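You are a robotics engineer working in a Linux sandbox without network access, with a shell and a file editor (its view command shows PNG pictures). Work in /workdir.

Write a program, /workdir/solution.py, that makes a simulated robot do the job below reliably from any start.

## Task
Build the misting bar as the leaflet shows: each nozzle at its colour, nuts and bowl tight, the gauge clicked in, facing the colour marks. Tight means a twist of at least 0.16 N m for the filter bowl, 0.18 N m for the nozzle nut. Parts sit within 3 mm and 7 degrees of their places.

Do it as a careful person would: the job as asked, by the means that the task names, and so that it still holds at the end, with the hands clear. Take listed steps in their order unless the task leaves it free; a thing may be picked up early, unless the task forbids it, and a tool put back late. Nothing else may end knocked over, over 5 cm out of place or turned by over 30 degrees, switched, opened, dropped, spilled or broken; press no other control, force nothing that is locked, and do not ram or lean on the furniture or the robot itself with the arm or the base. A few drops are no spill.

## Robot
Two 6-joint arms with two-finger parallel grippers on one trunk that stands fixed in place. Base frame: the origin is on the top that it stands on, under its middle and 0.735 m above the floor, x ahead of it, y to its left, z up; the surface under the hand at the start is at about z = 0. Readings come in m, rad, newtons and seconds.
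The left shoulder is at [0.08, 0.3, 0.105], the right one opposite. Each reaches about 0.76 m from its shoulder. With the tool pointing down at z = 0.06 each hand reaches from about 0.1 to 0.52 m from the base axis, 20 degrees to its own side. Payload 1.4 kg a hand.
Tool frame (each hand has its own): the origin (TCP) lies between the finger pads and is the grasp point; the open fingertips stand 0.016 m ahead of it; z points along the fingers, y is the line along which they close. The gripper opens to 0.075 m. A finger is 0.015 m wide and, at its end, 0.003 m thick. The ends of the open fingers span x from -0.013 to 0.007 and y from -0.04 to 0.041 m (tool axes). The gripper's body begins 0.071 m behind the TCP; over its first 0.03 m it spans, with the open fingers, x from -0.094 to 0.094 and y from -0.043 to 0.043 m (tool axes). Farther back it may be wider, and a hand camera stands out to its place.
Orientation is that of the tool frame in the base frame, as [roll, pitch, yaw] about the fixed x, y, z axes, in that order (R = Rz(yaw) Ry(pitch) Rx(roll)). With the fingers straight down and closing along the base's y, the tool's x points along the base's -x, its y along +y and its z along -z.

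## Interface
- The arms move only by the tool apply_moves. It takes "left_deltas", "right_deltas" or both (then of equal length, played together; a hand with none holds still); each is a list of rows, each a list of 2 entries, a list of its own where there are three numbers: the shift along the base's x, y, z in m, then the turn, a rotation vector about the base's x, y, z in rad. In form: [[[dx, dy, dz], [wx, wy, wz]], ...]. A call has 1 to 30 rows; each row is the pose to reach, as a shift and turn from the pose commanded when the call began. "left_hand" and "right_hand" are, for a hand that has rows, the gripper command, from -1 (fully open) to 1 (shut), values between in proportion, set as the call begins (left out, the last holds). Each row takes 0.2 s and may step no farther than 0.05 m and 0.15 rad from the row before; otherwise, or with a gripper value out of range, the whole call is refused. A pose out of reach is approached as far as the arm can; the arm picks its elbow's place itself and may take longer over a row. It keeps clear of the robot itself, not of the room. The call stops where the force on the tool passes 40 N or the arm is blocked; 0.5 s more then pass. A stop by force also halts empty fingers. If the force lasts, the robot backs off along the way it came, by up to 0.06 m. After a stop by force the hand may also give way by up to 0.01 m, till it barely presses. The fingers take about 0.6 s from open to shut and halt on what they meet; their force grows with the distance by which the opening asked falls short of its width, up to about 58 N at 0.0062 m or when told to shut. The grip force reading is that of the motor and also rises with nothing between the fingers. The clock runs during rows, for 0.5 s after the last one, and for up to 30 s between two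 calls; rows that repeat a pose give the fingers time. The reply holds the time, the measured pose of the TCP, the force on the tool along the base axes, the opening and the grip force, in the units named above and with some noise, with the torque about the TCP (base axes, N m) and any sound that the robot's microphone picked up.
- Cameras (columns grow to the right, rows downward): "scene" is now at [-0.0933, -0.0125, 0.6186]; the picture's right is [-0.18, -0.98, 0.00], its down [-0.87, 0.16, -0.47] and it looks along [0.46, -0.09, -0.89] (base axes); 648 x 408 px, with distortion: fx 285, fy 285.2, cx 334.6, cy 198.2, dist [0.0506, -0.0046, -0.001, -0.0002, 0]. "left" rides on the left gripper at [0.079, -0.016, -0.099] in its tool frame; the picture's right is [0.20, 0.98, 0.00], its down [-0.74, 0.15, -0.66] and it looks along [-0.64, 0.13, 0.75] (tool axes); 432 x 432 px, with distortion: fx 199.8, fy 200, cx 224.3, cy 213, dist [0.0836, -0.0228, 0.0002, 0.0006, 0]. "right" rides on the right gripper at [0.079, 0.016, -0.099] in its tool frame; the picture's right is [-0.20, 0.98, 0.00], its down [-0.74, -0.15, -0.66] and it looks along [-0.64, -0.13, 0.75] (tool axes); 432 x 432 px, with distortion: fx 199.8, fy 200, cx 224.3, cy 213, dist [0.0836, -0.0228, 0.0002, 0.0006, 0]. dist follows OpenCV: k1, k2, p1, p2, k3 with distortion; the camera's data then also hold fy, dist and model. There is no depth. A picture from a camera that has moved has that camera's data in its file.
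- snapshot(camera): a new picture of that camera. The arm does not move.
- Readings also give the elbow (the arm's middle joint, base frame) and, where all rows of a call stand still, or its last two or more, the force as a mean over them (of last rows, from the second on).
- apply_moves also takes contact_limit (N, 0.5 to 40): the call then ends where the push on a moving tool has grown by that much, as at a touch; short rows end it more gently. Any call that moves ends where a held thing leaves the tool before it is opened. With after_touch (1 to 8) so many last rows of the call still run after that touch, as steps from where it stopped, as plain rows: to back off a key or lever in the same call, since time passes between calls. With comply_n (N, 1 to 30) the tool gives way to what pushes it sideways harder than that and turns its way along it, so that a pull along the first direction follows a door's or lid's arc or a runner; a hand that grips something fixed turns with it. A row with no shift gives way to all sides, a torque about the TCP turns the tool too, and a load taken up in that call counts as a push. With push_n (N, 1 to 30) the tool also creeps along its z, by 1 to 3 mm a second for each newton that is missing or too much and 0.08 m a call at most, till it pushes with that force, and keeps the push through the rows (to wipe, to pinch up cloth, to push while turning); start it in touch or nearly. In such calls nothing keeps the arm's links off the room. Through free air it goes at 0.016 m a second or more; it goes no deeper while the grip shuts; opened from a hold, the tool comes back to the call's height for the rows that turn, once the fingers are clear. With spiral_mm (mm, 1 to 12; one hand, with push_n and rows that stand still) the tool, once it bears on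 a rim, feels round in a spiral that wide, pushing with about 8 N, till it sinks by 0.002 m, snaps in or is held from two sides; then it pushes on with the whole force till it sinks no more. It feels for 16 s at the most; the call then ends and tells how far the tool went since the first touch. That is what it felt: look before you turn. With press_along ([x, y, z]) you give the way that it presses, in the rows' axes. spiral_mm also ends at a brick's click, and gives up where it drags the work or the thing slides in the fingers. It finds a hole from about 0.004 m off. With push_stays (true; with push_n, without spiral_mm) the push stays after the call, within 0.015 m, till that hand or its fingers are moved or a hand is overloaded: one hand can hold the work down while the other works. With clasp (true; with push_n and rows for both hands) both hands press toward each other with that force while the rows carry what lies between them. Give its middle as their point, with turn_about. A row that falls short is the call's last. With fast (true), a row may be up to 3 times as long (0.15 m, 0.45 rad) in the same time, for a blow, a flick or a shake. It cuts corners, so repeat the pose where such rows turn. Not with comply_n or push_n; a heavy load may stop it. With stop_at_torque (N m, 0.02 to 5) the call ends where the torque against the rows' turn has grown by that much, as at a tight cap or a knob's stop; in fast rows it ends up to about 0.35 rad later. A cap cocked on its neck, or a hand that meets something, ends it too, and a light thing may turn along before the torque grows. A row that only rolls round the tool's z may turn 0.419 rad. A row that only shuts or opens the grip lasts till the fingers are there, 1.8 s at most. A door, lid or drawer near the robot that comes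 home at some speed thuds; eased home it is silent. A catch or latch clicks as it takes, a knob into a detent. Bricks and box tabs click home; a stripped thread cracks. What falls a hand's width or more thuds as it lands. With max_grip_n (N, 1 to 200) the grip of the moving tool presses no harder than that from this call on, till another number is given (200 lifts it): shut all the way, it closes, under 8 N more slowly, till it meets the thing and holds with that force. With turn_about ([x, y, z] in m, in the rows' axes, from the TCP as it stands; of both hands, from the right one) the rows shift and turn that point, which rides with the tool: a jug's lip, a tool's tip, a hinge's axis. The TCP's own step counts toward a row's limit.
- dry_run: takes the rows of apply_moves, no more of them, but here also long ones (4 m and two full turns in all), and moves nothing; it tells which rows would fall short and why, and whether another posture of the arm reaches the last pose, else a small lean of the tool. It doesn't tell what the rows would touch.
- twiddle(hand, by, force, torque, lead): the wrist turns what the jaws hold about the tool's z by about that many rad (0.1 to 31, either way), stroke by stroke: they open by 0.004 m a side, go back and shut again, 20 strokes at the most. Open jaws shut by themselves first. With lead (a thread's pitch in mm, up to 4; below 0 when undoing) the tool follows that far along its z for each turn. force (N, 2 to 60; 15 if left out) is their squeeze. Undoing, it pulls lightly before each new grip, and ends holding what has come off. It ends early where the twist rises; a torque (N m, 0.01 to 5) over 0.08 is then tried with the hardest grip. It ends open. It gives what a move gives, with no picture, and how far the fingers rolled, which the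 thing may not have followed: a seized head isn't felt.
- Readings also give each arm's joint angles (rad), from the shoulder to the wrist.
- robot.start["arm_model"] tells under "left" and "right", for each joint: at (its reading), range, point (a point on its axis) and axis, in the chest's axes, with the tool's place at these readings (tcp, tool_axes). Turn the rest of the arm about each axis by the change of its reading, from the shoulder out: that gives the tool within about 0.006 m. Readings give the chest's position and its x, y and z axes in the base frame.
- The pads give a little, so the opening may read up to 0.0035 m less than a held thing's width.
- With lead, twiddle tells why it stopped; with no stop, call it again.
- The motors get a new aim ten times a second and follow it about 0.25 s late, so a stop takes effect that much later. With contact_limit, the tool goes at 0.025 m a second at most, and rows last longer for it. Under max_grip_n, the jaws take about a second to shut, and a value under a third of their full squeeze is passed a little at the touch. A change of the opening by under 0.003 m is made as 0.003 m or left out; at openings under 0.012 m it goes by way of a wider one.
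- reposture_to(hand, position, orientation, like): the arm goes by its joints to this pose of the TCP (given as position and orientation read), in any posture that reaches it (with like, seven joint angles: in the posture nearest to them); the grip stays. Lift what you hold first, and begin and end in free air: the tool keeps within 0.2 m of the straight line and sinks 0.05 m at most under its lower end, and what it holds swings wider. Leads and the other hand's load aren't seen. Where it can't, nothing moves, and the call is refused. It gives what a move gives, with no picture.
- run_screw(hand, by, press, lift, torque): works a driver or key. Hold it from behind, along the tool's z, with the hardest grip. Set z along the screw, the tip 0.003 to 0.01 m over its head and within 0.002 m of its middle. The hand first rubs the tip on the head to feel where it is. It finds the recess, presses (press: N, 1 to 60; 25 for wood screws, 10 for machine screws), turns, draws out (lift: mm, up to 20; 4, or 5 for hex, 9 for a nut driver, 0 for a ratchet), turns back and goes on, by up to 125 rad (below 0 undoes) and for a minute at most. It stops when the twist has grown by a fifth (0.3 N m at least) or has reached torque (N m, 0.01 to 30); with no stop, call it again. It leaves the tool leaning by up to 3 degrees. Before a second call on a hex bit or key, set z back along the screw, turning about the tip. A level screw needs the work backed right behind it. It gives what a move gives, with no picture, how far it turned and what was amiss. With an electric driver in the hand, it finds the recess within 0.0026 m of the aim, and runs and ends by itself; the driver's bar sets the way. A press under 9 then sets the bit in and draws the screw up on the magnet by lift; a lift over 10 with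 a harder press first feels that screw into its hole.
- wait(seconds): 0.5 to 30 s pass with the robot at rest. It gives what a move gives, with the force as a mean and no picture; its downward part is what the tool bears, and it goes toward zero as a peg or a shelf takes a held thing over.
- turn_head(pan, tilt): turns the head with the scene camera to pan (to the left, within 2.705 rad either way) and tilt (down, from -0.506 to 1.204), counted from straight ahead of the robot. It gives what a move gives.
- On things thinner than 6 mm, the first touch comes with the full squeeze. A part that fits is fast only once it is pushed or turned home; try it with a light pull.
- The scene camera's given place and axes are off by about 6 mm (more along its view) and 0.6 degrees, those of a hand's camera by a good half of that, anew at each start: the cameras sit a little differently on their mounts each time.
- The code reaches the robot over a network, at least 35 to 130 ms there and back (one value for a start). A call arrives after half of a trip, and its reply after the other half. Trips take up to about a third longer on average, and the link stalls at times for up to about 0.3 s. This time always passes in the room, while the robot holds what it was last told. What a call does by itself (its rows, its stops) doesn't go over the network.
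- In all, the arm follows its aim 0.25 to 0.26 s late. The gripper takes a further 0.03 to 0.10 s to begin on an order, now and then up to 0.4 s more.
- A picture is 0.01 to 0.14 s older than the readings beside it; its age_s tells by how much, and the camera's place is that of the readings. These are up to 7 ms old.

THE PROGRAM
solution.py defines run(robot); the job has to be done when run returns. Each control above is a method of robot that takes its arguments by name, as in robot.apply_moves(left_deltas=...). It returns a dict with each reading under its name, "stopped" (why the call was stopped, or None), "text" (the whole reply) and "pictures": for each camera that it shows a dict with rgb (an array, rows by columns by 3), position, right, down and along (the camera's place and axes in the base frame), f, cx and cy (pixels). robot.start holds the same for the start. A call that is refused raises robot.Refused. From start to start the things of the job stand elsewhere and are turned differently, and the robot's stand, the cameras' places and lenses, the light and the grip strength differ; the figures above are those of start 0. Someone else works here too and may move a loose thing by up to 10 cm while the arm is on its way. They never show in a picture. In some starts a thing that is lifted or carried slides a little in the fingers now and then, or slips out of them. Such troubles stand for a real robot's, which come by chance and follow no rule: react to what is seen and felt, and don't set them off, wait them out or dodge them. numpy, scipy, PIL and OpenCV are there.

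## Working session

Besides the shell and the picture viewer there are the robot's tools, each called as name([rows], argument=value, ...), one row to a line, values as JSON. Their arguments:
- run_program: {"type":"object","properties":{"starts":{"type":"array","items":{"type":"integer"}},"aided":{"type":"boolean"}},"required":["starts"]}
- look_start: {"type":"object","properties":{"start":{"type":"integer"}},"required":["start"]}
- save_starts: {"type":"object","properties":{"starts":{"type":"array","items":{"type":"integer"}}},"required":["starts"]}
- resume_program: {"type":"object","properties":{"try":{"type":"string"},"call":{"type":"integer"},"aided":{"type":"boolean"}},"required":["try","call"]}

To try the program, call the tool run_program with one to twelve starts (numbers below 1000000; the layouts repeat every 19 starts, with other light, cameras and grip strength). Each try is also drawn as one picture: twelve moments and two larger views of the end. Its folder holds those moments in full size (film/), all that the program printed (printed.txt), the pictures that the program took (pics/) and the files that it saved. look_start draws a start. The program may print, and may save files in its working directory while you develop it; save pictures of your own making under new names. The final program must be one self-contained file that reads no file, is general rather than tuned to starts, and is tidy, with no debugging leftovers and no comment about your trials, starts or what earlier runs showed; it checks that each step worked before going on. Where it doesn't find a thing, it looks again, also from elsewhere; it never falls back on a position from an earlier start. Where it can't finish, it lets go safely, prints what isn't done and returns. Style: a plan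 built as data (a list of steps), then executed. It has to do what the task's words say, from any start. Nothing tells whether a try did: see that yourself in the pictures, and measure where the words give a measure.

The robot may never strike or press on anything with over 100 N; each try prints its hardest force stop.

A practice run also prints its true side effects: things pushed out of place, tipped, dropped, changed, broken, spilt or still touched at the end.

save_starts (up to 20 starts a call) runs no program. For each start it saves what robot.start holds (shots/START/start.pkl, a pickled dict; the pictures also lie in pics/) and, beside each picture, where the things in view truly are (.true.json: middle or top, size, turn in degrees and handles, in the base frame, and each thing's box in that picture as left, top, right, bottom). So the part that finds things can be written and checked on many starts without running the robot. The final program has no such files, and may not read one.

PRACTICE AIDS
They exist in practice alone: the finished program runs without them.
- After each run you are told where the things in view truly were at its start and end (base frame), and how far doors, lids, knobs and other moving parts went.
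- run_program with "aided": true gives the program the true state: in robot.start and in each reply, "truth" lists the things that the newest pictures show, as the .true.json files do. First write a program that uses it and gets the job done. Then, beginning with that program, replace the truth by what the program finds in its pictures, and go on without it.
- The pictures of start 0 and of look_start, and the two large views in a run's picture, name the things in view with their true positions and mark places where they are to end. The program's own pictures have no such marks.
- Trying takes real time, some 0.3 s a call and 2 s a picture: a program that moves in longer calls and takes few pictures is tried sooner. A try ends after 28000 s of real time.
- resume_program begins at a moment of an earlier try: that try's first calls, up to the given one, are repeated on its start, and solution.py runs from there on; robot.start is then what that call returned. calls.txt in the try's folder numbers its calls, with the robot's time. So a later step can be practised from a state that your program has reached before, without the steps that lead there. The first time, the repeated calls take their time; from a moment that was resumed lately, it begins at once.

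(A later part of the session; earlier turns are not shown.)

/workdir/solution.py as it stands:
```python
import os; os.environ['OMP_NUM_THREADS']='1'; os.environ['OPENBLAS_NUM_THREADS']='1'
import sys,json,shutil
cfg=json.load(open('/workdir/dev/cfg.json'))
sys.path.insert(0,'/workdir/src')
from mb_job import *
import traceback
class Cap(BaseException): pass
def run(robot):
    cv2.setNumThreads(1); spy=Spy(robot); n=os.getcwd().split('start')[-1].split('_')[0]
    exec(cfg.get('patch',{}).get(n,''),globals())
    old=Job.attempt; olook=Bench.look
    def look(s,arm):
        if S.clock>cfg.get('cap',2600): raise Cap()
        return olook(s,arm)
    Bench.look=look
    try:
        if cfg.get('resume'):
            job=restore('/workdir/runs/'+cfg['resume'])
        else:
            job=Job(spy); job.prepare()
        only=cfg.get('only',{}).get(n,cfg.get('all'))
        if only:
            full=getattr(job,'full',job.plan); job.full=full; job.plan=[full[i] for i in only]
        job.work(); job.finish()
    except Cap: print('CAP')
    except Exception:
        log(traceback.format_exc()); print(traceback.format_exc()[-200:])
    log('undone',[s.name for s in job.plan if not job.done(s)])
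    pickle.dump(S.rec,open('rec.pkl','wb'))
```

run_program(starts=[98,95,85,90,84,88,92,91,93,81,77,78], aided=true)

```text
start 98: the program ran to its end; ended at 1995 s after 941 calls; force stops 0; side effects: none; picture: runs/021_start98/film.png
truly, at the start (base frame, m): filter screen middle [0.277, 0.284, 0.036], turned -63.0 degrees; thimble strainer middle [0.351, 0.298, 0.02], turned -176.0 degrees; red mist nozzle middle [0.152, -0.315, 0.016], turned -83.0 degrees; thimble strainer middle [0.232, 0.206, 0.02], turned -15.0 degrees; yellow mist nozzle middle [0.267, -0.238, 0.025], turned -80.0 degrees; thimble strainer middle [0.353, 0.333, 0.02], turned -28.0 degrees; green mist nozzle middle [0.224, -0.383, 0.025], turned -84.0 degrees; thimble strainer middle [0.249, 0.383, 0.02], turned 172.0 degrees; blue mist nozzle middle [0.155, -0.265, 0.016], turned 76.0 degrees; filter bowl middle [0.301, 0.393, 0.033], turned -7.0 degrees; pressure gauge middle [0.479, 0.365, 0.017], turned 7.0 degrees; nozzle nut middle [0.318, -0.264, 0.02], turned -100.0 degrees; nozzle nut middle [0.302, -0.331, 0.02], turned -107.0 degrees; nozzle nut middle [0.412, -0.196, 0.02], turned 28.0 degrees; nozzle nut middle [0.456, -0.362, 0.02], turned 79.0 degrees; yellow t-shirt middle [0.287, -0.511, 0.031], its own corners (two of the hem, then the upper outer ends) [[0.298, -0.543, 0.009], [0.305, -0.517, 0.001], [0.373, -0.453, 0.001], [0.187, -0.538, 0.002]], the middle of its top edge [0.27, -0.467, 0.002], 21% lying open
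truly, at the end (base frame, m): filter screen middle [0.324, 0.169, 0.095], turned -73.0 degrees; red mist nozzle middle [0.324, 0.042, 0.095], turned 174.0 degrees; yellow mist nozzle middle [0.324, -0.014, 0.095], turned -81.0 degrees; green mist nozzle middle [0.323, -0.071, 0.095], turned -79.0 degrees; blue mist nozzle middle [0.324, -0.126, 0.095], turned -148.0 degrees; filter bowl middle [0.325, 0.169, 0.099], turned -124.0 degrees; pressure gauge middle [0.324, 0.101, 0.095], turned -90.0 degrees; nozzle nut middle [0.324, -0.015, 0.079], turned 83.0 degrees; nozzle nut middle [0.324, -0.071, 0.079], turned 84.0 degrees; nozzle nut middle [0.324, 0.041, 0.079], turned -157.0 degrees; nozzle nut middle [0.324, -0.127, 0.079], turned -108.0 degrees
blue nozzle on its strainer: the fingers missed the blue nozzle
the gauge is hard to see between the fingers
The misting bar is built.

start 95: the program ran to its end; ended at 1627 s after 794 calls; force stops 0; side effects: none; picture: runs/021_start95/film.png
truly, at the start (base frame, m): filter screen middle [0.222, 0.119, 0.036], turned -11.0 degrees; thimble strainer middle [0.307, 0.239, 0.02], turned -88.0 degrees; red mist nozzle middle [0.292, -0.364, 0.025], turned 70.0 degrees; thimble strainer middle [0.202, 0.2, 0.02], turned 98.0 degrees; yellow mist nozzle middle [0.206, -0.284, 0.016], turned -66.0 degrees; thimble strainer middle [0.168, 0.202, 0.011], turned -76.0 degrees; green mist nozzle middle [0.304, -0.406, 0.025], turned 21.0 degrees; thimble strainer middle [0.193, 0.314, 0.02], turned -158.0 degrees; blue mist nozzle middle [0.279, -0.302, 0.025], turned -166.0 degrees; filter bowl middle [0.397, 0.304, 0.033], turned 38.0 degrees; pressure gauge middle [0.465, 0.25, 0.047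], turned -65.0 degrees; nozzle nut middle [0.352, -0.257, 0.02], turned 88.0 degrees; nozzle nut middle [0.344, -0.374, 0.02], turned -100.0 degrees; nozzle nut middle [0.401, -0.298, 0.02], turned 70.0 degrees; nozzle nut middle [0.497, -0.32, 0.02], turned 89.0 degrees; yellow t-shirt middle [0.337, -0.561, 0.031], its own corners (two of the hem, then the upper outer ends) [[0.348, -0.593, 0.009], [0.355, -0.567, 0.001], [0.423, -0.503, 0.001], [0.237, -0.588, 0.002]], the middle of its top edge [0.32, -0.517, 0.002], 21% lying open
truly, at the end (base frame, m): filter screen middle [0.375, 0.12, 0.095], turned -14.0 degrees; red mist nozzle middle [0.374, -0.008, 0.095], turned 96.0 degrees; yellow mist nozzle middle [0.374, -0.064, 0.095], turned 45.0 degrees; green mist nozzle middle [0.374, -0.12, 0.095], turned 29.0 degrees; blue mist nozzle middle [0.374, -0.176, 0.095], turned -164.0 degrees; filter bowl middle [0.375, 0.12, 0.099], turned 74.0 degrees; pressure gauge middle [0.375, 0.052, 0.095], turned -89.0 degrees; nozzle nut middle [0.375, -0.008, 0.079], turned -91.0 degrees; nozzle nut middle [0.375, -0.176, 0.079], turned 75.0 degrees; nozzle nut middle [0.375, -0.064, 0.079], turned -115.0 degrees; nozzle nut middle [0.375, -0.12, 0.079], turned -86.0 degrees
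yellow nozzle on its strainer: there is no room for the fingers at the yellow nozzle
The misting bar is built.

start 85: the program ran to its end; ended at 1875 s after 938 calls; force stops 0; side effects: none; picture: runs/021_start85/film.png
truly, at the start (base frame, m): filter screen middle [0.314, 0.222, 0.036], turned -121.0 degrees; thimble strainer middle [0.263, 0.065, 0.02], turned 48.0 degrees; red mist nozzle middle [0.298, -0.464, 0.025], turned -110.0 degrees; thimble strainer middle [0.267, 0.137, 0.02], turned -116.0 degrees; yellow mist nozzle middle [0.282, -0.369, 0.025], turned -83.0 degrees; thimble strainer middle [0.149, 0.047, 0.011], turned -98.0 degrees; green mist nozzle middle [0.207, -0.505, 0.016], turned -118.0 degrees; thimble strainer middle [0.195, 0.167, 0.02], turned -176.0 degrees; blue mist nozzle middle [0.245, -0.395, 0.033], turned -90.0 degrees; filter bowl middle [0.395, 0.24, 0.039], turned -90.0 degrees; pressure gauge middle [0.419, 0.18, 0.019], turned -62.0 degrees; nozzle nut middle [0.331, -0.377, 0.02], turned 100.0 degrees; nozzle nut middle [0.367, -0.534, 0.02], turned -60.0 degrees; nozzle nut middle [0.51, -0.419, 0.02], turned 93.0 degrees; nozzle nut middle [0.417, -0.541, 0.02], turned 180.0 degrees; yellow t-shirt middle [0.337, -0.661, 0.031], its own corners (two of the hem, then the upper outer ends) [[0.348, -0.693, 0.009], [0.355, -0.667, 0.001], [0.423, -0.603, 0.001], [0.237, -0.688, 0.002]], the middle of its top edge [0.32, -0.617, 0.002], 21% lying open
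truly, at the end (base frame, m): filter screen middle [0.375, 0.02, 0.095], turned -135.0 degrees; red mist nozzle middle [0.374, -0.108, 0.095], turned -74.0 degrees; yellow mist nozzle middle [0.374, -0.164, 0.095], turned -84.0 degrees; green mist nozzle middle [0.374, -0.221, 0.095], turned -138.0 degrees; blue mist nozzle middle [0.375, -0.276, 0.095], turned -94.0 degrees; filter bowl middle [0.375, 0.02, 0.099], turned -101.0 degrees; pressure gauge middle [0.375, -0.048, 0.095], turned -91.0 degrees; nozzle nut middle [0.375, -0.108, 0.079], turned -86.0 degrees; nozzle nut middle [0.375, -0.22, 0.079], turned 114.0 degrees; nozzle nut middle [0.375, -0.164, 0.079], turned -93.0 degrees; nozzle nut middle [0.375, -0.276, 0.079], turned -11.0 degrees
gauge clicked in, facing the marks: the gauge cannot be put there as it is held
The misting bar is built.

start 90: the program ran to its end; ended at 2065 s after 997 calls; force stops 0; side effects: none; picture: runs/021_start90/film.png
truly, at the start (base frame, m): filter screen middle [0.343, 0.322, 0.036], turned 133.0 degrees; thimble strainer middle [0.147, 0.293, 0.011], turned 133.0 degrees; red mist nozzle middle [0.217, -0.337, 0.025], turned -74.0 degrees; thimble strainer middle [0.278, 0.201, 0.02], turned 114.0 degrees; yellow mist nozzle middle [0.268, -0.232, 0.025], turned -83.0 degrees; thimble strainer middle [0.402, 0.336, 0.02], turned -138.0 degrees; thimble strainer middle [0.245, 0.098, 0.02], turned -172.0 degrees; blue mist nozzle middle [0.207, -0.258, 0.016], turned 60.0 degrees; filter bowl middle [0.28, 0.366, 0.033], turned 104.0 degrees; pressure gauge middle [0.467, 0.299, 0.019], turned 63.0 degrees; nozzle nut middle [0.355, -0.249, 0.02], turned 166.0 degrees; nozzle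 nut middle [0.337, -0.413, 0.02], turned 63.0 degrees; nozzle nut middle [0.465, -0.264, 0.02], turned -162.0 degrees; nozzle nut middle [0.517, -0.349, 0.02], turned 41.0 degrees; yellow t-shirt middle [0.337, -0.561, 0.031], its own corners (two of the hem, then the upper outer ends) [[0.348, -0.593, 0.009], [0.355, -0.567, 0.001], [0.423, -0.503, 0.001], [0.237, -0.588, 0.002]], the middle of its top edge [0.32, -0.517, 0.002], 21% lying open; misting bar middle [0.37, -0.016, 0.044], turned -90.0 degrees
truly, at the end (base frame, m): filter screen middle [0.374, 0.12, 0.095], turned 125.0 degrees; red mist nozzle middle [0.375, -0.008, 0.095], turned -125.0 degrees; yellow mist nozzle middle [0.374, -0.064, 0.095], turned -86.0 degrees; green mist nozzle middle [0.374, -0.121, 0.095], turned -134.0 degrees; blue mist nozzle middle [0.374, -0.176, 0.095], turned -59.0 degrees; filter bowl middle [0.375, 0.12, 0.099], turned -39.0 degrees; pressure gauge middle [0.375, 0.052, 0.095], turned -92.0 degrees; nozzle nut middle [0.375, -0.008, 0.079], turned 23.0 degrees; nozzle nut middle [0.374, -0.176, 0.079], turned -123.0 degrees; nozzle nut middle [0.374, -0.064, 0.079], turned 15.0 degrees; nozzle nut middle [0.374, -0.12, 0.079], turned -124.0 degrees
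the bowl is hard to see between the fingers
bowl screwed over the screen: the bowl is not where it was
blue nozzle on its strainer: the blue nozzle is not where it was
blue nozzle on its strainer: the fingers missed the blue nozzle
The misting bar is built.

start 84: the program ran to its end; ended at 1737 s after 868 calls; force stops 0; side effects: none; picture: runs/021_start84/film.png
truly, at the start (base frame, m): filter screen middle [0.412, 0.226, 0.036], turned 50.0 degrees; thimble strainer middle [0.238, 0.123, 0.02], turned -15.0 degrees; red mist nozzle middle [0.245, -0.345, 0.033], turned -90.0 degrees; thimble strainer middle [0.184, 0.237, 0.01], turned -109.0 degrees; yellow mist nozzle middle [0.245, -0.245, 0.033], turned -90.0 degrees; thimble strainer middle [0.147, 0.277, 0.011], turned -86.0 degrees; green mist nozzle middle [0.245, -0.395, 0.033], turned -90.0 degrees; thimble strainer middle [0.227, 0.306, 0.023], turned -1.0 degrees; blue mist nozzle middle [0.245, -0.295, 0.033], turned -90.0 degrees; filter bowl middle [0.417, 0.336, 0.033], turned -40.0 degrees; pressure gauge middle [0.485, 0.3, 0.019], turned 103.0 degrees; nozzle nut middle [0.288, -0.241, 0.02], turned 42.0 degrees; nozzle nut middle [0.325, -0.402, 0.02], turned 20.0 degrees; nozzle nut middle [0.417, -0.319, 0.02], turned 169.0 degrees; nozzle nut middle [0.393, -0.376, 0.02], turned -38.0 degrees; yellow t-shirt middle [0.337, -0.561, 0.031], its own corners (two of the hem, then the upper outer ends) [[0.348, -0.593, 0.009], [0.355, -0.567, 0.001], [0.423, -0.503, 0.001], [0.237, -0.588, 0.002]], the middle of its top edge [0.32, -0.517, 0.002], 21% lying open
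truly, at the end (base frame, m): filter screen middle [0.375, 0.12, 0.095], turned 46.0 degrees; red mist nozzle middle [0.375, -0.008, 0.095], turned -41.0 degrees; yellow mist nozzle middle [0.374, -0.064, 0.095], turned -88.0 degrees; green mist nozzle middle [0.375, -0.12, 0.095], turned -54.0 degrees; blue mist nozzle middle [0.374, -0.176, 0.095], turned -82.0 degrees; filter bowl middle [0.375, 0.12, 0.099], turned 97.0 degrees; pressure gauge middle [0.375, 0.052, 0.095], turned -91.0 degrees; nozzle nut middle [0.375, -0.008, 0.079], turned -146.0 degrees; nozzle nut middle [0.375, -0.176, 0.079], turned -170.0 degrees; nozzle nut middle [0.375, -0.064, 0.079], turned -19.0 degrees; nozzle nut middle [0.375, -0.12, 0.079], turned 153.0 degrees
nut screwed over the red nozzle: the left arm was stopped: stopped in row 16 (left hand): the held thing left the tool
the gauge is hard to see between the fingers
The misting bar is built.

start 88: the program ran to its end; ended at 2733 s after 1260 calls; force stops 0; side effects: none; picture: runs/021_start88/film.png
truly, at the start (base frame, m): filter screen middle [0.306, 0.21, 0.036], turned -109.0 degrees; thimble strainer middle [0.29, 0.291, 0.02], turned -116.0 degrees; red mist nozzle middle [0.245, -0.345, 0.033], turned -90.0 degrees; thimble strainer middle [0.354, 0.226, 0.02], turned -97.0 degrees; yellow mist nozzle middle [0.272, -0.262, 0.025], turned -169.0 degrees; thimble strainer middle [0.203, 0.339, 0.02], turned 119.0 degrees; green mist nozzle middle [0.267, -0.424, 0.025], turned 167.0 degrees; thimble strainer middle [0.182, 0.222, 0.01], turned -59.0 degrees; blue mist nozzle middle [0.325, -0.287, 0.025], turned -155.0 degrees; filter bowl middle [0.306, 0.351, 0.033], turned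 -40.0 degrees; pressure gauge middle [0.459, 0.294, 0.019], turned 67.0 degrees; nozzle nut middle [0.344, -0.242, 0.02], turned 120.0 degrees; nozzle nut middle [0.343, -0.405, 0.02], turned 27.0 degrees; nozzle nut middle [0.408, -0.315, 0.02], turned 163.0 degrees; nozzle nut middle [0.42, -0.425, 0.02], turned -75.0 degrees; yellow t-shirt middle [0.337, -0.561, 0.031], its own corners (two of the hem, then the upper outer ends) [[0.348, -0.593, 0.009], [0.355, -0.567, 0.001], [0.423, -0.503, 0.001], [0.237, -0.588, 0.002]], the middle of its top edge [0.32, -0.517, 0.002], 21% lying open
truly, at the end (base frame, m): filter screen middle [0.374, 0.12, 0.095], turned -109.0 degrees; red mist nozzle middle [0.375, -0.008, 0.095], turned -24.0 degrees; yellow mist nozzle middle [0.374, -0.064, 0.095], turned -157.0 degrees; green mist nozzle middle [0.374, -0.12, 0.095], turned -154.0 degrees; blue mist nozzle middle [0.374, -0.176, 0.095], turned -154.0 degrees; filter bowl middle [0.375, 0.12, 0.099], turned 17.0 degrees; pressure gauge middle [0.535, -0.077, 0.015], turned 26.0 degrees; nozzle nut middle [0.375, -0.008, 0.079], turned -82.0 degrees; nozzle nut middle [0.375, -0.12, 0.079], turned -156.0 degrees; nozzle nut middle [0.375, -0.064, 0.079], turned -27.0 degrees; nozzle nut middle [0.374, -0.176, 0.079], turned 108.0 degrees
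gauge clicked in, facing the marks: the gauge is not in its place
gauge clicked in, facing the marks: the gauge is nowhere to be seen
gauge clicked in, facing the marks: the gauge is nowhere to be seen
gauge clicked in, facing the marks: the gauge is nowhere to be seen
gauge clicked in, facing the marks: there is no way to take the gauge
gauge clicked in, facing the marks: the gauge is nowhere to be seen
gauge clicked in, facing the marks: the gauge is nowhere to be seen
gauge clicked in, facing the marks: the gauge is nowhere to be seen
gauge clicked in, facing the marks: the gauge is nowhere to be seen
gauge clicked in, facing the marks: there is no way to take the gauge
Not done: gauge clicked in, facing the marks

start 92: the program ran to its end; ended at 1690 s after 807 calls; force stops 0; side effects: none; picture: runs/021_start92/film.png
truly, at the start (base frame, m): filter screen middle [0.306, 0.162, 0.036], turned 67.0 degrees; thimble strainer middle [0.184, 0.17, 0.01], turned -110.0 degrees; red mist nozzle middle [0.281, -0.393, 0.025], turned -13.0 degrees; thimble strainer middle [0.229, 0.101, 0.02], turned -4.0 degrees; yellow mist nozzle middle [0.266, -0.314, 0.025], turned 11.0 degrees; thimble strainer middle [0.177, 0.107, 0.011], turned 177.0 degrees; green mist nozzle middle [0.291, -0.437, 0.025], turned -12.0 degrees; thimble strainer middle [0.2, 0.265, 0.02], turned 79.0 degrees; blue mist nozzle middle [0.271, -0.353, 0.025], turned 42.0 degrees; filter bowl middle [0.323, 0.29, 0.033], turned 116.0 degrees; pressure gauge middle [0.516, 0.234, 0.019], turned -65.0 degrees; nozzle nut middle [0.355, -0.335, 0.02], turned -90.0 degrees; nozzle nut middle [0.335, -0.388, 0.02], turned 26.0 degrees; nozzle nut middle [0.503,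 -0.306, 0.02], turned 2.0 degrees; nozzle nut middle [0.529, -0.37, 0.016], turned 130.0 degrees; misting bar middle [0.37, -0.066, 0.044], turned -90.0 degrees
truly, at the end (base frame, m): filter screen middle [0.374, 0.069, 0.095], turned 61.0 degrees; red mist nozzle middle [0.374, -0.059, 0.095], turned 8.0 degrees; yellow mist nozzle middle [0.375, -0.114, 0.095], turned 17.0 degrees; green mist nozzle middle [0.374, -0.17, 0.095], turned -32.0 degrees; blue mist nozzle middle [0.374, -0.226, 0.095], turned 45.0 degrees; filter bowl middle [0.375, 0.07, 0.099], turned -39.0 degrees; pressure gauge middle [0.375, 0.002, 0.095], turned -90.0 degrees; nozzle nut middle [0.375, -0.058, 0.079], turned 120.0 degrees; nozzle nut middle [0.374, -0.226, 0.079], turned -162.0 degrees; nozzle nut middle [0.375, -0.114, 0.079], turned 173.0 degrees; nozzle nut middle [0.374, -0.17, 0.079], turned -18.0 degrees
The misting bar is built.

start 91: the program ran to its end; ended at 1875 s after 900 calls; force stops 0; side effects: none; picture: runs/021_start91/film.png
truly, at the start (base frame, m): filter screen middle [0.163, 0.236, 0.011], turned -95.0 degrees; red mist nozzle middle [0.272, -0.291, 0.025], turned 19.0 degrees; thimble strainer middle [0.403, 0.367, 0.02], turned 135.0 degrees; yellow mist nozzle middle [0.28, -0.189, 0.025], turned -64.0 degrees; thimble strainer middle [0.21, 0.175, 0.02], turned -113.0 degrees; blue mist nozzle middle [0.297, -0.244, 0.025], turned -147.0 degrees; filter bowl middle [0.314, 0.373, 0.033], turned 46.0 degrees; pressure gauge middle [0.486, 0.353, 0.019], turned -26.0 degrees; nozzle nut middle [0.355, -0.235, 0.02], turned -90.0 degrees; nozzle nut middle [0.355, -0.351, 0.02], turned 127.0 degrees; nozzle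 nut middle [0.502, -0.254, 0.02], turned -132.0 degrees; nozzle nut middle [0.408, -0.282, 0.02], turned 162.0 degrees; yellow t-shirt middle [0.337, -0.511, 0.031], its own corners (two of the hem, then the upper outer ends) [[0.348, -0.543, 0.009], [0.355, -0.517, 0.001], [0.423, -0.453, 0.001], [0.237, -0.538, 0.002]], the middle of its top edge [0.32, -0.467, 0.002], 21% lying open; misting bar middle [0.37, 0.034, 0.044], turned -90.0 degrees; misting bar work board middle [0.355, 0.03, 0.015], turned -90.0 degrees; misting bar leaflet middle [0.645, 0.008, 0.133], turned -89.0 degrees
truly, at the end (base frame, m): filter screen middle [0.375, 0.17, 0.095], turned 158.0 degrees; red mist nozzle middle [0.375, 0.041, 0.095], turned 42.0 degrees; yellow mist nozzle middle [0.375, -0.014, 0.095], turned -57.0 degrees; green mist nozzle middle [0.374, -0.071, 0.095], turned 15.0 degrees; blue mist nozzle middle [0.375, -0.127, 0.095], turned -150.0 degrees; filter bowl middle [0.375, 0.17, 0.099], turned -94.0 degrees; pressure gauge middle [0.375, 0.102, 0.095], turned -91.0 degrees; nozzle nut middle [0.375, 0.042, 0.079], turned 102.0 degrees; nozzle nut middle [0.375, -0.126, 0.079], turned -62.0 degrees; nozzle nut middle [0.375, -0.014, 0.079], turned 55.0 degrees; nozzle nut middle [0.375, -0.07, 0.079], turned -23.0 degrees
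The misting bar is built.

start 93: the program ran to its end; ended at 2211 s after 1108 calls; force stops 0; side effects: none; picture: runs/021_start93/film.png
truly, at the start (base frame, m): filter screen middle [0.145, 0.112, 0.011], turned -99.0 degrees; thimble strainer middle [0.356, 0.174, 0.02], turned 46.0 degrees; thimble strainer middle [0.35, 0.218, 0.02], turned 81.0 degrees; yellow mist nozzle middle [0.219, -0.354, 0.025], turned -98.0 degrees; thimble strainer middle [0.148, 0.245, 0.011], turned 56.0 degrees; green mist nozzle middle [0.219, -0.496, 0.025], turned 80.0 degrees; thimble strainer middle [0.301, 0.12, 0.02], turned -150.0 degrees; blue mist nozzle middle [0.281, -0.385, 0.025], turned -121.0 degrees; filter bowl middle [0.295, 0.26, 0.033], turned 87.0 degrees; pressure gauge middle [0.504, 0.166, 0.019], turned -160.0 degrees; nozzle nut middle [0.341, -0.357, 0.02], turned 119.0 degrees; nozzle nut middle [0.349, -0.483, 0.02], turned -154.0 degrees; nozzle nut middle [0.485, -0.353, 0.02], turned -52.0 degrees; nozzle nut middle [0.49, -0.461, 0.02], turned -114.0 degrees; misting bar middle [0.37, -0.116, 0.044], turned -90.0 degrees; misting bar work board middle [0.355, -0.12, 0.015], turned -90.0 degrees
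truly, at the end (base frame, m): filter screen middle [0.375, 0.019, 0.095], turned -140.0 degrees; red mist nozzle middle [0.376, -0.109, 0.095], turned 75.0 degrees; yellow mist nozzle middle [0.374, -0.165, 0.095], turned -62.0 degrees; green mist nozzle middle [0.375, -0.221, 0.095], turned 89.0 degrees; blue mist nozzle middle [0.374, -0.277, 0.095], turned -123.0 degrees; filter bowl middle [0.375, 0.019, 0.099], turned -21.0 degrees; pressure gauge middle [0.375, -0.049, 0.095], turned -90.0 degrees; nozzle nut middle [0.375, -0.165, 0.079], turned -55.0 degrees; nozzle nut middle [0.375, -0.277, 0.079], turned 32.0 degrees; nozzle nut middle [0.375, -0.109, 0.079], turned 117.0 degrees; nozzle nut middle [0.375, -0.221, 0.079], turned 48.0 degrees
screen in the filter head: the screen is not where it was
screen in the filter head: the fingers missed the screen
bowl screwed over the screen: the bowl is not where it was
the bowl is hard to see between the fingers
bowl screwed over the screen: the bowl does not go in
The misting bar is built.

start 81: the program ran to its end; ended at 1558 s after 761 calls; force stops 0; side effects: none; picture: runs/021_start81/film.png
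truly, at the start (base frame, m): filter screen middle [0.194, 0.062, 0.036], turned 171.0 degrees; thimble strainer middle [0.34, 0.153, 0.02], turned -60.0 degrees; thimble strainer middle [0.412, 0.215, 0.02], turned 158.0 degrees; yellow mist nozzle middle [0.269, -0.283, 0.025], turned -57.0 degrees; thimble strainer middle [0.176, 0.175, 0.011], turned -115.0 degrees; thimble strainer middle [0.206, 0.116, 0.02], turned -128.0 degrees; blue mist nozzle middle [0.219, -0.322, 0.025], turned -119.0 degrees; filter bowl middle [0.37, 0.277, 0.033], turned 175.0 degrees; pressure gauge middle [0.49, 0.241, 0.019], turned 22.0 degrees; nozzle nut middle [0.285, -0.358, 0.02], turned -108.0 degrees; nozzle nut middle [0.299, -0.461, 0.02], turned 41.0 degrees; nozzle nut middle [0.454, -0.329, 0.02], turned 167.0 degrees; nozzle nut middle [0.402, -0.389, 0.02], turned 16.0 degrees; misting bar middle [0.37, -0.066, 0.044], turned -90.0 degrees; misting bar work board middle [0.355, -0.07, 0.015], turned -90.0 degrees; misting bar leaflet middle [0.637, -0.07, 0.133], turned -90.0 degrees
truly, at the end (base frame, m): filter screen middle [0.374, 0.07, 0.095], turned 178.0 degrees; red mist nozzle middle [0.375, -0.058, 0.095], turned -45.0 degrees; yellow mist nozzle middle [0.374, -0.114, 0.095], turned -58.0 degrees; green mist nozzle middle [0.375, -0.17, 0.095], turned -48.0 degrees; blue mist nozzle middle [0.374, -0.227, 0.095], turned -120.0 degrees; filter bowl middle [0.375, 0.07, 0.099], turned 80.0 degrees; pressure gauge middle [0.375, 0.002, 0.095], turned -89.0 degrees; nozzle nut middle [0.375, -0.114, 0.079], turned 62.0 degrees; nozzle nut middle [0.374, -0.226, 0.079], turned -140.0 degrees; nozzle nut middle [0.375, -0.058, 0.079], turned -27.0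 degrees; nozzle nut middle [0.375, -0.17, 0.079], turned -171.0 degrees
bowl screwed over the screen: the bowl is not where it was
bowl screwed over the screen: the bowl is not where it was
The misting bar is built.

start 77: the program ran to its end; ended at 1654 s after 852 calls; force stops 0; side effects: none; picture: runs/021_start77/film.png
truly, at the start (base frame, m): filter screen middle [0.313, 0.251, 0.036], turned 96.0 degrees; thimble strainer middle [0.27, 0.273, 0.02], turned -15.0 degrees; red mist nozzle middle [0.286, -0.403, 0.016], turned -123.0 degrees; thimble strainer middle [0.184, 0.129, 0.011], turned 55.0 degrees; yellow mist nozzle middle [0.288, -0.314, 0.025], turned -131.0 degrees; thimble strainer middle [0.298, 0.128, 0.02], turned 104.0 degrees; thimble strainer middle [0.32, 0.293, 0.02], turned 34.0 degrees; blue mist nozzle middle [0.223, -0.349, 0.025], turned -18.0 degrees; filter bowl middle [0.395, 0.29, 0.039], turned -90.0 degrees; pressure gauge middle [0.501, 0.236, 0.019], turned -90.0 degrees; nozzle nut middle [0.314, -0.36, 0.02], turned 100.0 degrees; nozzle nut middle [0.367, -0.432, 0.02], turned -166.0 degrees; nozzle nut middle [0.399, -0.365, 0.02], turned 73.0 degrees; misting bar middle [0.37, -0.066, 0.044], turned -90.0 degrees; misting bar work board middle [0.355, -0.07, 0.015], turned -90.0 degrees; yellow t-shirt middle [0.337, -0.611, 0.031], its own corners (two of the hem, then the upper outer ends) [[0.348, -0.643, 0.009], [0.355, -0.617, 0.001], [0.423, -0.553, 0.001], [0.237, -0.638, 0.002]], the middle of its top edge [0.32, -0.567, 0.002], 21% lying open
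truly, at the end (base frame, m): filter screen middle [0.375, 0.069, 0.095], turned 90.0 degrees; red mist nozzle middle [0.374, -0.058, 0.095], turned 28.0 degrees; yellow mist nozzle middle [0.374, -0.114, 0.095], turned -125.0 degrees; green mist nozzle middle [0.375, -0.171, 0.095], turned 117.0 degrees; blue mist nozzle middle [0.374, -0.226, 0.095], turned -13.0 degrees; filter bowl middle [0.375, 0.07, 0.099], turned -99.0 degrees; pressure gauge middle [0.375, 0.002, 0.095], turned -92.0 degrees; nozzle nut middle [0.375, -0.058, 0.079], turned -67.0 degrees; nozzle nut middle [0.375, -0.17, 0.079], turned 11.0 degrees; nozzle nut middle [0.375, -0.114, 0.079], turned -122.0 degrees; nozzle nut middle [0.375, -0.226, 0.079], turned 122.0 degrees
The misting bar is built.

start 78: the program ran to its end; ended at 1838 s after 881 calls; force stops 0; side effects: none; picture: runs/021_start78/film.png
truly, at the start (base frame, m): filter screen middle [0.27, 0.231, 0.036], turned -172.0 degrees; thimble strainer middle [0.23, 0.091, 0.02], turned 48.0 degrees; red mist nozzle middle [0.236, -0.391, 0.025], turned -113.0 degrees; thimble strainer middle [0.156, 0.15, 0.02], turned -165.0 degrees; yellow mist nozzle middle [0.222, -0.31, 0.025], turned -59.0 degrees; thimble strainer middle [0.131, 0.053, 0.007], turned -3.0 degrees; green mist nozzle middle [0.187, -0.494, 0.016], turned 144.0 degrees; thimble strainer middle [0.345, 0.169, 0.02], turned 61.0 degrees; blue mist nozzle middle [0.195, -0.345, 0.033], turned -90.0 degrees; filter bowl middle [0.274, 0.314, 0.033], turned 167.0 degrees; pressure gauge middle [0.441, 0.238, 0.019], turned -103.0 degrees; nozzle nut middle [0.283, -0.307, 0.02], turned -118.0 degrees; nozzle nut middle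 [0.258, -0.473, 0.02], turned 169.0 degrees; nozzle nut middle [0.355, -0.356, 0.02], turned -14.0 degrees; nozzle nut middle [0.342, -0.411, 0.02], turned 28.0 degrees; yellow t-shirt middle [0.287, -0.611, 0.031], its own corners (two of the hem, then the upper outer ends) [[0.298, -0.643, 0.009], [0.305, -0.617, 0.001], [0.373, -0.553, 0.001], [0.187, -0.638, 0.002]], the middle of its top edge [0.27, -0.567, 0.002], 21% lying open
truly, at the end (base frame, m): filter screen middle [0.324, 0.07, 0.095], turned -178.0 degrees; red mist nozzle middle [0.324, -0.058, 0.095], turned -103.0 degrees; yellow mist nozzle middle [0.325, -0.114, 0.095], turned -88.0 degrees; green mist nozzle middle [0.324, -0.17, 0.095], turned 18.0 degrees; blue mist nozzle middle [0.324, -0.226, 0.095], turned -94.0 degrees; filter bowl middle [0.325, 0.07, 0.099], turned -124.0 degrees; pressure gauge middle [0.325, 0.002, 0.095], turned -91.0 degrees; nozzle nut middle [0.324, -0.058, 0.079], turned 64.0 degrees; nozzle nut middle [0.324, -0.226, 0.079], turned -31.0 degrees; nozzle nut middle [0.324, -0.114, 0.079], turned 139.0 degrees; nozzle nut middle [0.324, -0.17, 0.079], turned -165.0 degrees
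bowl screwed over the screen: the bowl is not where it was
strainer in the blue port: the fingers missed the strainer
green nozzle on its strainer: the fingers missed the green nozzle
gauge clicked in, facing the marks: the right arm was stopped: blocked
The misting bar is built.
```

```bash
cd /workdir; python3 dev/build.py; n=$(grep -n "===== gauge" runs/021_start88/log.txt | head -1 | cut -d: -f1); tail -n +$n runs/021_start88/log.txt | grep -v "  sink\|sight" | cut -c1-210 | head -75
```

```text
undefined set()
unused []
2858 lines; longest 132 over 130: 2
[739 1494s c123] ===== gauge clicked in, facing the marks
[739 1494s c128] --- leg left tilt -95 style 2 (1, -45) total 7.1 [-0.13  0.54  1.56  1.06  1.48  1.95] (array([257.2, -21.8,  19.3]), False)
[742 1506s c128] cal left 0.64 134 [0.7] 22 0 
[742 1506s c128] recheck 1.44 gauge [459.3 294.6  17.7] tip 90 | err [ 0.3  0.6 -1.3] tilt 90 yaw 67.0 true [459. 294.  19.]
[744 1508s c128] last 0.52 gauge [459.2 294.5  17.6] tip 90 | err [ 0.2  0.5 -1.4] tilt 90 yaw 67.0 true [459. 294.  19.]
[745 1511s c128]    trim [1. 2.] [4, 5] [-1.  -0.3] [-1.  -0.3]
[748 1515s c129] pick at [ 0.7  0.8 -0. ] [0.2 0.2 0.6]
[749 1516s c129] gripped 0.0406 0.042
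[751 1518s c129]    doubt hold 0.55 1.4
[751 1518s c130] held 0.55 [-1.3 -1.7  0.6] [-0.5  0.5  2.8] gauge [459.1 294.2  46.3] tip 90 | err [-0.9 -0.8 -2.7] tilt 88 yaw 56.0 true [460. 295.  49.]
[756 1533s c130] held 0.63 [-0.1 -0.  -0.2] [-0.3 -0.   0.1] gauge [237.2 -19.3  43.9] tip 92 | err [ 3.2  0.7 -1.1] tilt 91 yaw -130.0 true [234. -20.  45.]
[760 1538s c130] put down -1.1 tip 89
[762 1540s c131] --- leg right tilt 50 style 4 (0, 0) total 4.0 [ 1.43  0.6   1.75  1.14  2.14 -1.06] (array([238.6, 217.8,  17.7]), True)
[765 1552s c132] cal right 0.84 463 [3.6] 16 0 
[765 1552s c132] recheck 1.66 gauge [232.4 -17.8  20.6] tip 89 | err [0.4 0.2 1.6] tilt 90 yaw -130.0 true [232. -18.  19.]
[767 1556s c132] last 0.68 gauge [232.9 -17.8  20.6] tip 89 | err [0.9 0.2 1.6] tilt 90 yaw -130.0 true [232. -18.  19.]
[769 1562s c132]    trim [1.2 0.9] [3, 4] [1.  1.7] [3, 4] [0.5 0.3]
[772 1566s c132] pick at [-0.1  0.   1.9] [ 0.6 -0.4  0.1]
[773 1567s c132] gripped 0.0413 0.042
[775 1569s c132] held 0.92 [-0.4 -0.2  0.4] [ 0. -1. -0.] gauge [232.4 -16.1  50.4] tip 87 | err [0.4 0.9 1.4] tilt 89 yaw -130.0 true [232. -17.  49.]
[777 1574s c133] held 0.95 [-0.9 -0.1  0.9] [-0.  -1.1 -0.1] gauge [247.9 216.3  81.3] tip 6 | err [1.9 2.3 1.3] tilt 10 yaw -180.0 true [246. 214.  80.]
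[777 1574s c133]   over [ 2.   4.9 -0. ] turn 1.7 lean 10 tool 39
[780 1577s c133] held 0.90 [ 0.  -0.2 -0. ] [ 0.2  0.1 -0.2] gauge [246.3 215.6  62.8] tip 8 | err [1.3 2.6 1.8] tilt 11 yaw -179.0 true [245. 213.  61.]
[780 1577s c133]   line up [-1.3 -5. ] 0.5 tip 8.3
[781 1580s c133]    trim [-1.3 -5. ] [3, 5] [0.5 0.5] [0.5 0.5]
[784 1582s c133] held 0.93 [ 0.3  0.2 -0.2] [-0.2  0.6  0.2] gauge [243.7 211.4  62.2] tip 10 | err [-0.3  2.4  1.2] tilt 12 yaw -179.0 true [244. 209.  61.]
[784 1582s c133]   line up [0.2 0.1] 0.5 tip 9.8
[784 1582s c133]   tap 0
[788 1587s c133]   sunk 10.5 [ -0.6  -0.7 -10.5] bearing 0.4 False
[789 1587s c133] held 0.85 [-0.5 -0.5  0.3] [ 0.5 -0.9 -0.5] gauge [243.  212.3  51. ] tip 10 | err [-1.   2.3  1. ] tilt 13 yaw -179.0 true [244. 210.  50.]
[791 1590s c133] --- leg left tilt 15 style 1 (0, 0) total 0.6 [ 0.43 -0.25  2.26  1.04  1.31 -1.02] goal
[794 1600s c134] cal left 0.69 457 [3.2] 23 0 
[794 1600s c135] recheck 1.29 gauge [245.  209.   48.4] tip 12 | err [ 1.  -1.  -1.6] tilt 14 yaw -179.0 true [244. 210.  50.]
[796 1604s c135] last 0.66 gauge [245.2 208.8  49.6] tip 12 | err [ 1.2 -1.2 -0.4] tilt 14 yaw -179.0 true [244. 210.  50.]
[797 1608s c135]    trim [ 0.7 -0.9] [4, 5] [ 0.  -0.5] [ 0.  -0.5]
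[799 1610s c135] pick at [-0.2  0.8 -0.3] [-0.8 -0.9 -1.3]
[800 1612s c135] gripped 0.0413 0.042
[802 1613s c135]    doubt hold 0.65 2.5
[802 1613s c136] held 0.65 [-3.  -0.7  1.2] [ 1.2 -1.6 -0.8] gauge [245.8 206.1  77.3] tip 14 | err [ 1.8 -3.9  0.3] tilt 14 yaw -179.0 true [244. 210.  77.]
[804 1619s c137]    doubt hold 0.51 0.6
[804 1619s c138] held 0.51 [ 0.7  0.2 -0.3] [-0.3  0.4 -0.1] gauge [374.1  52.5 118.4] tip 1 | err [ 4.1  0.5 -1.6] tilt 2 yaw -90.0 true [370.  52. 120.]
[804 1619s c138]   over [-2.5  0.6  0. ] turn 0.5 lean 0 tool 14
[807 1623s c138]    doubt hold 0.50 0.4
[807 1623s c140] held 0.68 [ 2.3 10.7 -2.4] [-14.1   1.3   3.6] gauge [371.1  55.4 112.1] tip 15 | err [2.1 3.4 0.1] tilt 1 yaw -90.0 true [369.  52. 112.]
[807 1623s c140]   line up [  6.2 -11.8] 6.2 tip 14.5
[809 1631s c140]    trim [  6.2 -11.8] [3, 4] [ 1.3 -1.3] [3, 5] [ 0.3 -0.1] [ 0.3 -0.1]
[812 1632s c140] held 0.63 [ 0.2 -0.3 -0.4] [ 0.3 -0.3  0. ] gauge [376.1  45.2 111.7] tip 12 | err [ 1.1  3.2 -0.3] tilt 3 yaw -90.0 true [375.  42. 112.]
[812 1632s c140]   line up [ 0.7 -0.2] 5.5 tip 11.7
[812 1632s c140]   tap 0
[815 1636s c140]   sunk -0.8 [-0.7  0.5  0.8] bearing 3.9 False
[818 1640s c140]     scrub along -1.0 across 0.0 z 0.0 drag -12 1.7 0.0
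[819 1642s c140]     scrub along -1.0 across -0.9 z -0.2 drag 5 1.2 2.811892143617007
[820 1644s c140]     scrub along -0.6 across 0.6 z -0.0 drag 12 0.7 -1.486285847340418
[821 1647s c140]     scrub along -0.7 across -0.8 z 0.2 drag 22 0.7 2.3700233781914775
[822 1649s c140]     scrub along 8.2 across 3.7 z -0.1 drag 1 0.2 -4.981066082978698
[823 1649s c141] held 0.62 [ 0.1 -0.  -0.2] [0.  0.2 0.1] gauge [384.3  43.9 107.1] tip 11 | err [ 2.3  3.9 -0.9] tilt 4 yaw -89.0 true [382.  40. 108.]
[823 1649s c141]   touch [ 7.4 -2.7  1.4] [ 1.2  0.3 -1.4]
[826 1652s c141] held 0.63 [ 0.6 -0.2 -1.4] [0.  0.1 0.1] gauge [384.2  43.4 106.7] tip 11 | err [ 1.2  3.4 -1.3] tilt 4 yaw -89.0 true [383.  40. 108.]
[826 1652s c141]   line up [-7.9  2.5] 1.1 tip 11.3
[829 1661s c141]    trim [-7.9  2.5] [3, 4] [-0.6  0.8] [3, 5] [-0.6  0.7] [3, 5] [-0.9  0.8]
[832 1663s c141] held 0.67 [0.  0.1 0. ] [-0.  0. -0.] gauge [377.8  45.2 107.3] tip 12 | err [1.8 3.2 0.3] tilt 3 yaw -90.0 true [376.  42. 107.]
[832 1663s c141]   line up [-0.3  0.7] 1.0 tip 11.5
[832 1663s c141]   tap 1
[835 1667s c142]   sunk 10.6 [  0.8  -1.7 -10.6] bearing -0.3 False
[836 1667s c142] held 0.70 [ 0.3 -0.1 -0.1] [ 0.1  0.3 -0.1] gauge [378.6  44.   95.7] tip 12 | err [ 1.6  4.  -0.3] tilt 3 yaw -90.0 true [377.  40.  96.]
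[836 1667s c142]   facing -0.3
[838 1669s c142]   push 8 [-0.4  0.3 -2.1] [-3.5  3.3  2.8] False
[839 1670s c142]   push 12 [-0.5  0.4 -2.6] [ 2.  -1.8 13.3] False
[840 1671s c142]   push 16 [-0.7  0.5 -3.1] [-1.4 -0.5 15.5] False
[841 1672s c142]   push 20 [-0.6  0.4 -3.6] [-1.5  0.1 18.6] False
[842 1673s c142]   push 24 [-1.6  1.3 -4.6] [-1.2 -0.1 22.4] False
[843 1674s c142]   push 28 [-2.1  1.6 -6. ] [ 1.1 -1.2 28.3] False
[847 1678s c142] inspect 1 -0.45 [0.5 0.2 2.8] True gauge [377.2  52.4  98.3] tip 1 | err [ 0.2 12.4  2.3] tilt 3 yaw -90.0 true [377.  40.  96.]
[849 1682s c145] inspect 2 -0.37 [-0.3 -0.2  5.3] True gauge [375.7  51.4 100.8] tip 1 | err [-1.3 11.4  4.8] tilt 3 yaw -90.0 true [377.  40.  96.]
[849 1682s c145] !!! the gauge is not in its place
```

```bash
cd /workdir; cat dev/tt.py; ls runs/021_start88/tiles | awk -F_ '$1>=794 && $1<=850' | head -40; python3 dev/tt.py "021_start88:794:849" "" 6
```

```text
# contact sheet of tiles by log line call number range: tt.py RUN first_call last_call [pattern] [cols]
import sys,glob,cv2,numpy as np,re
a=sys.argv[1:]+[None]*5
T=[]
for spec in a[0].split(','):
    r,lo,hi=spec.split(':')
    for f in sorted(glob.glob(f'/workdir/runs/*{r}/tiles/*.jpg')):
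        n=f.split('/')[-1].split('_')
        if int(lo)<=int(n[1])<=int(hi) and re.search(a[1] or '',n[2]): T.append(cv2.resize(cv2.imread(f),(256,256)))
c=int(a[2] or 5); print(len(T)); T=T[:25]; T+=[T[0]*0]*(-len(T)%c)
cv2.imwrite('/workdir/pics/v.png',np.vstack([np.hstack(T[i:i+c]) for i in range(0,len(T),c)]))
21
```

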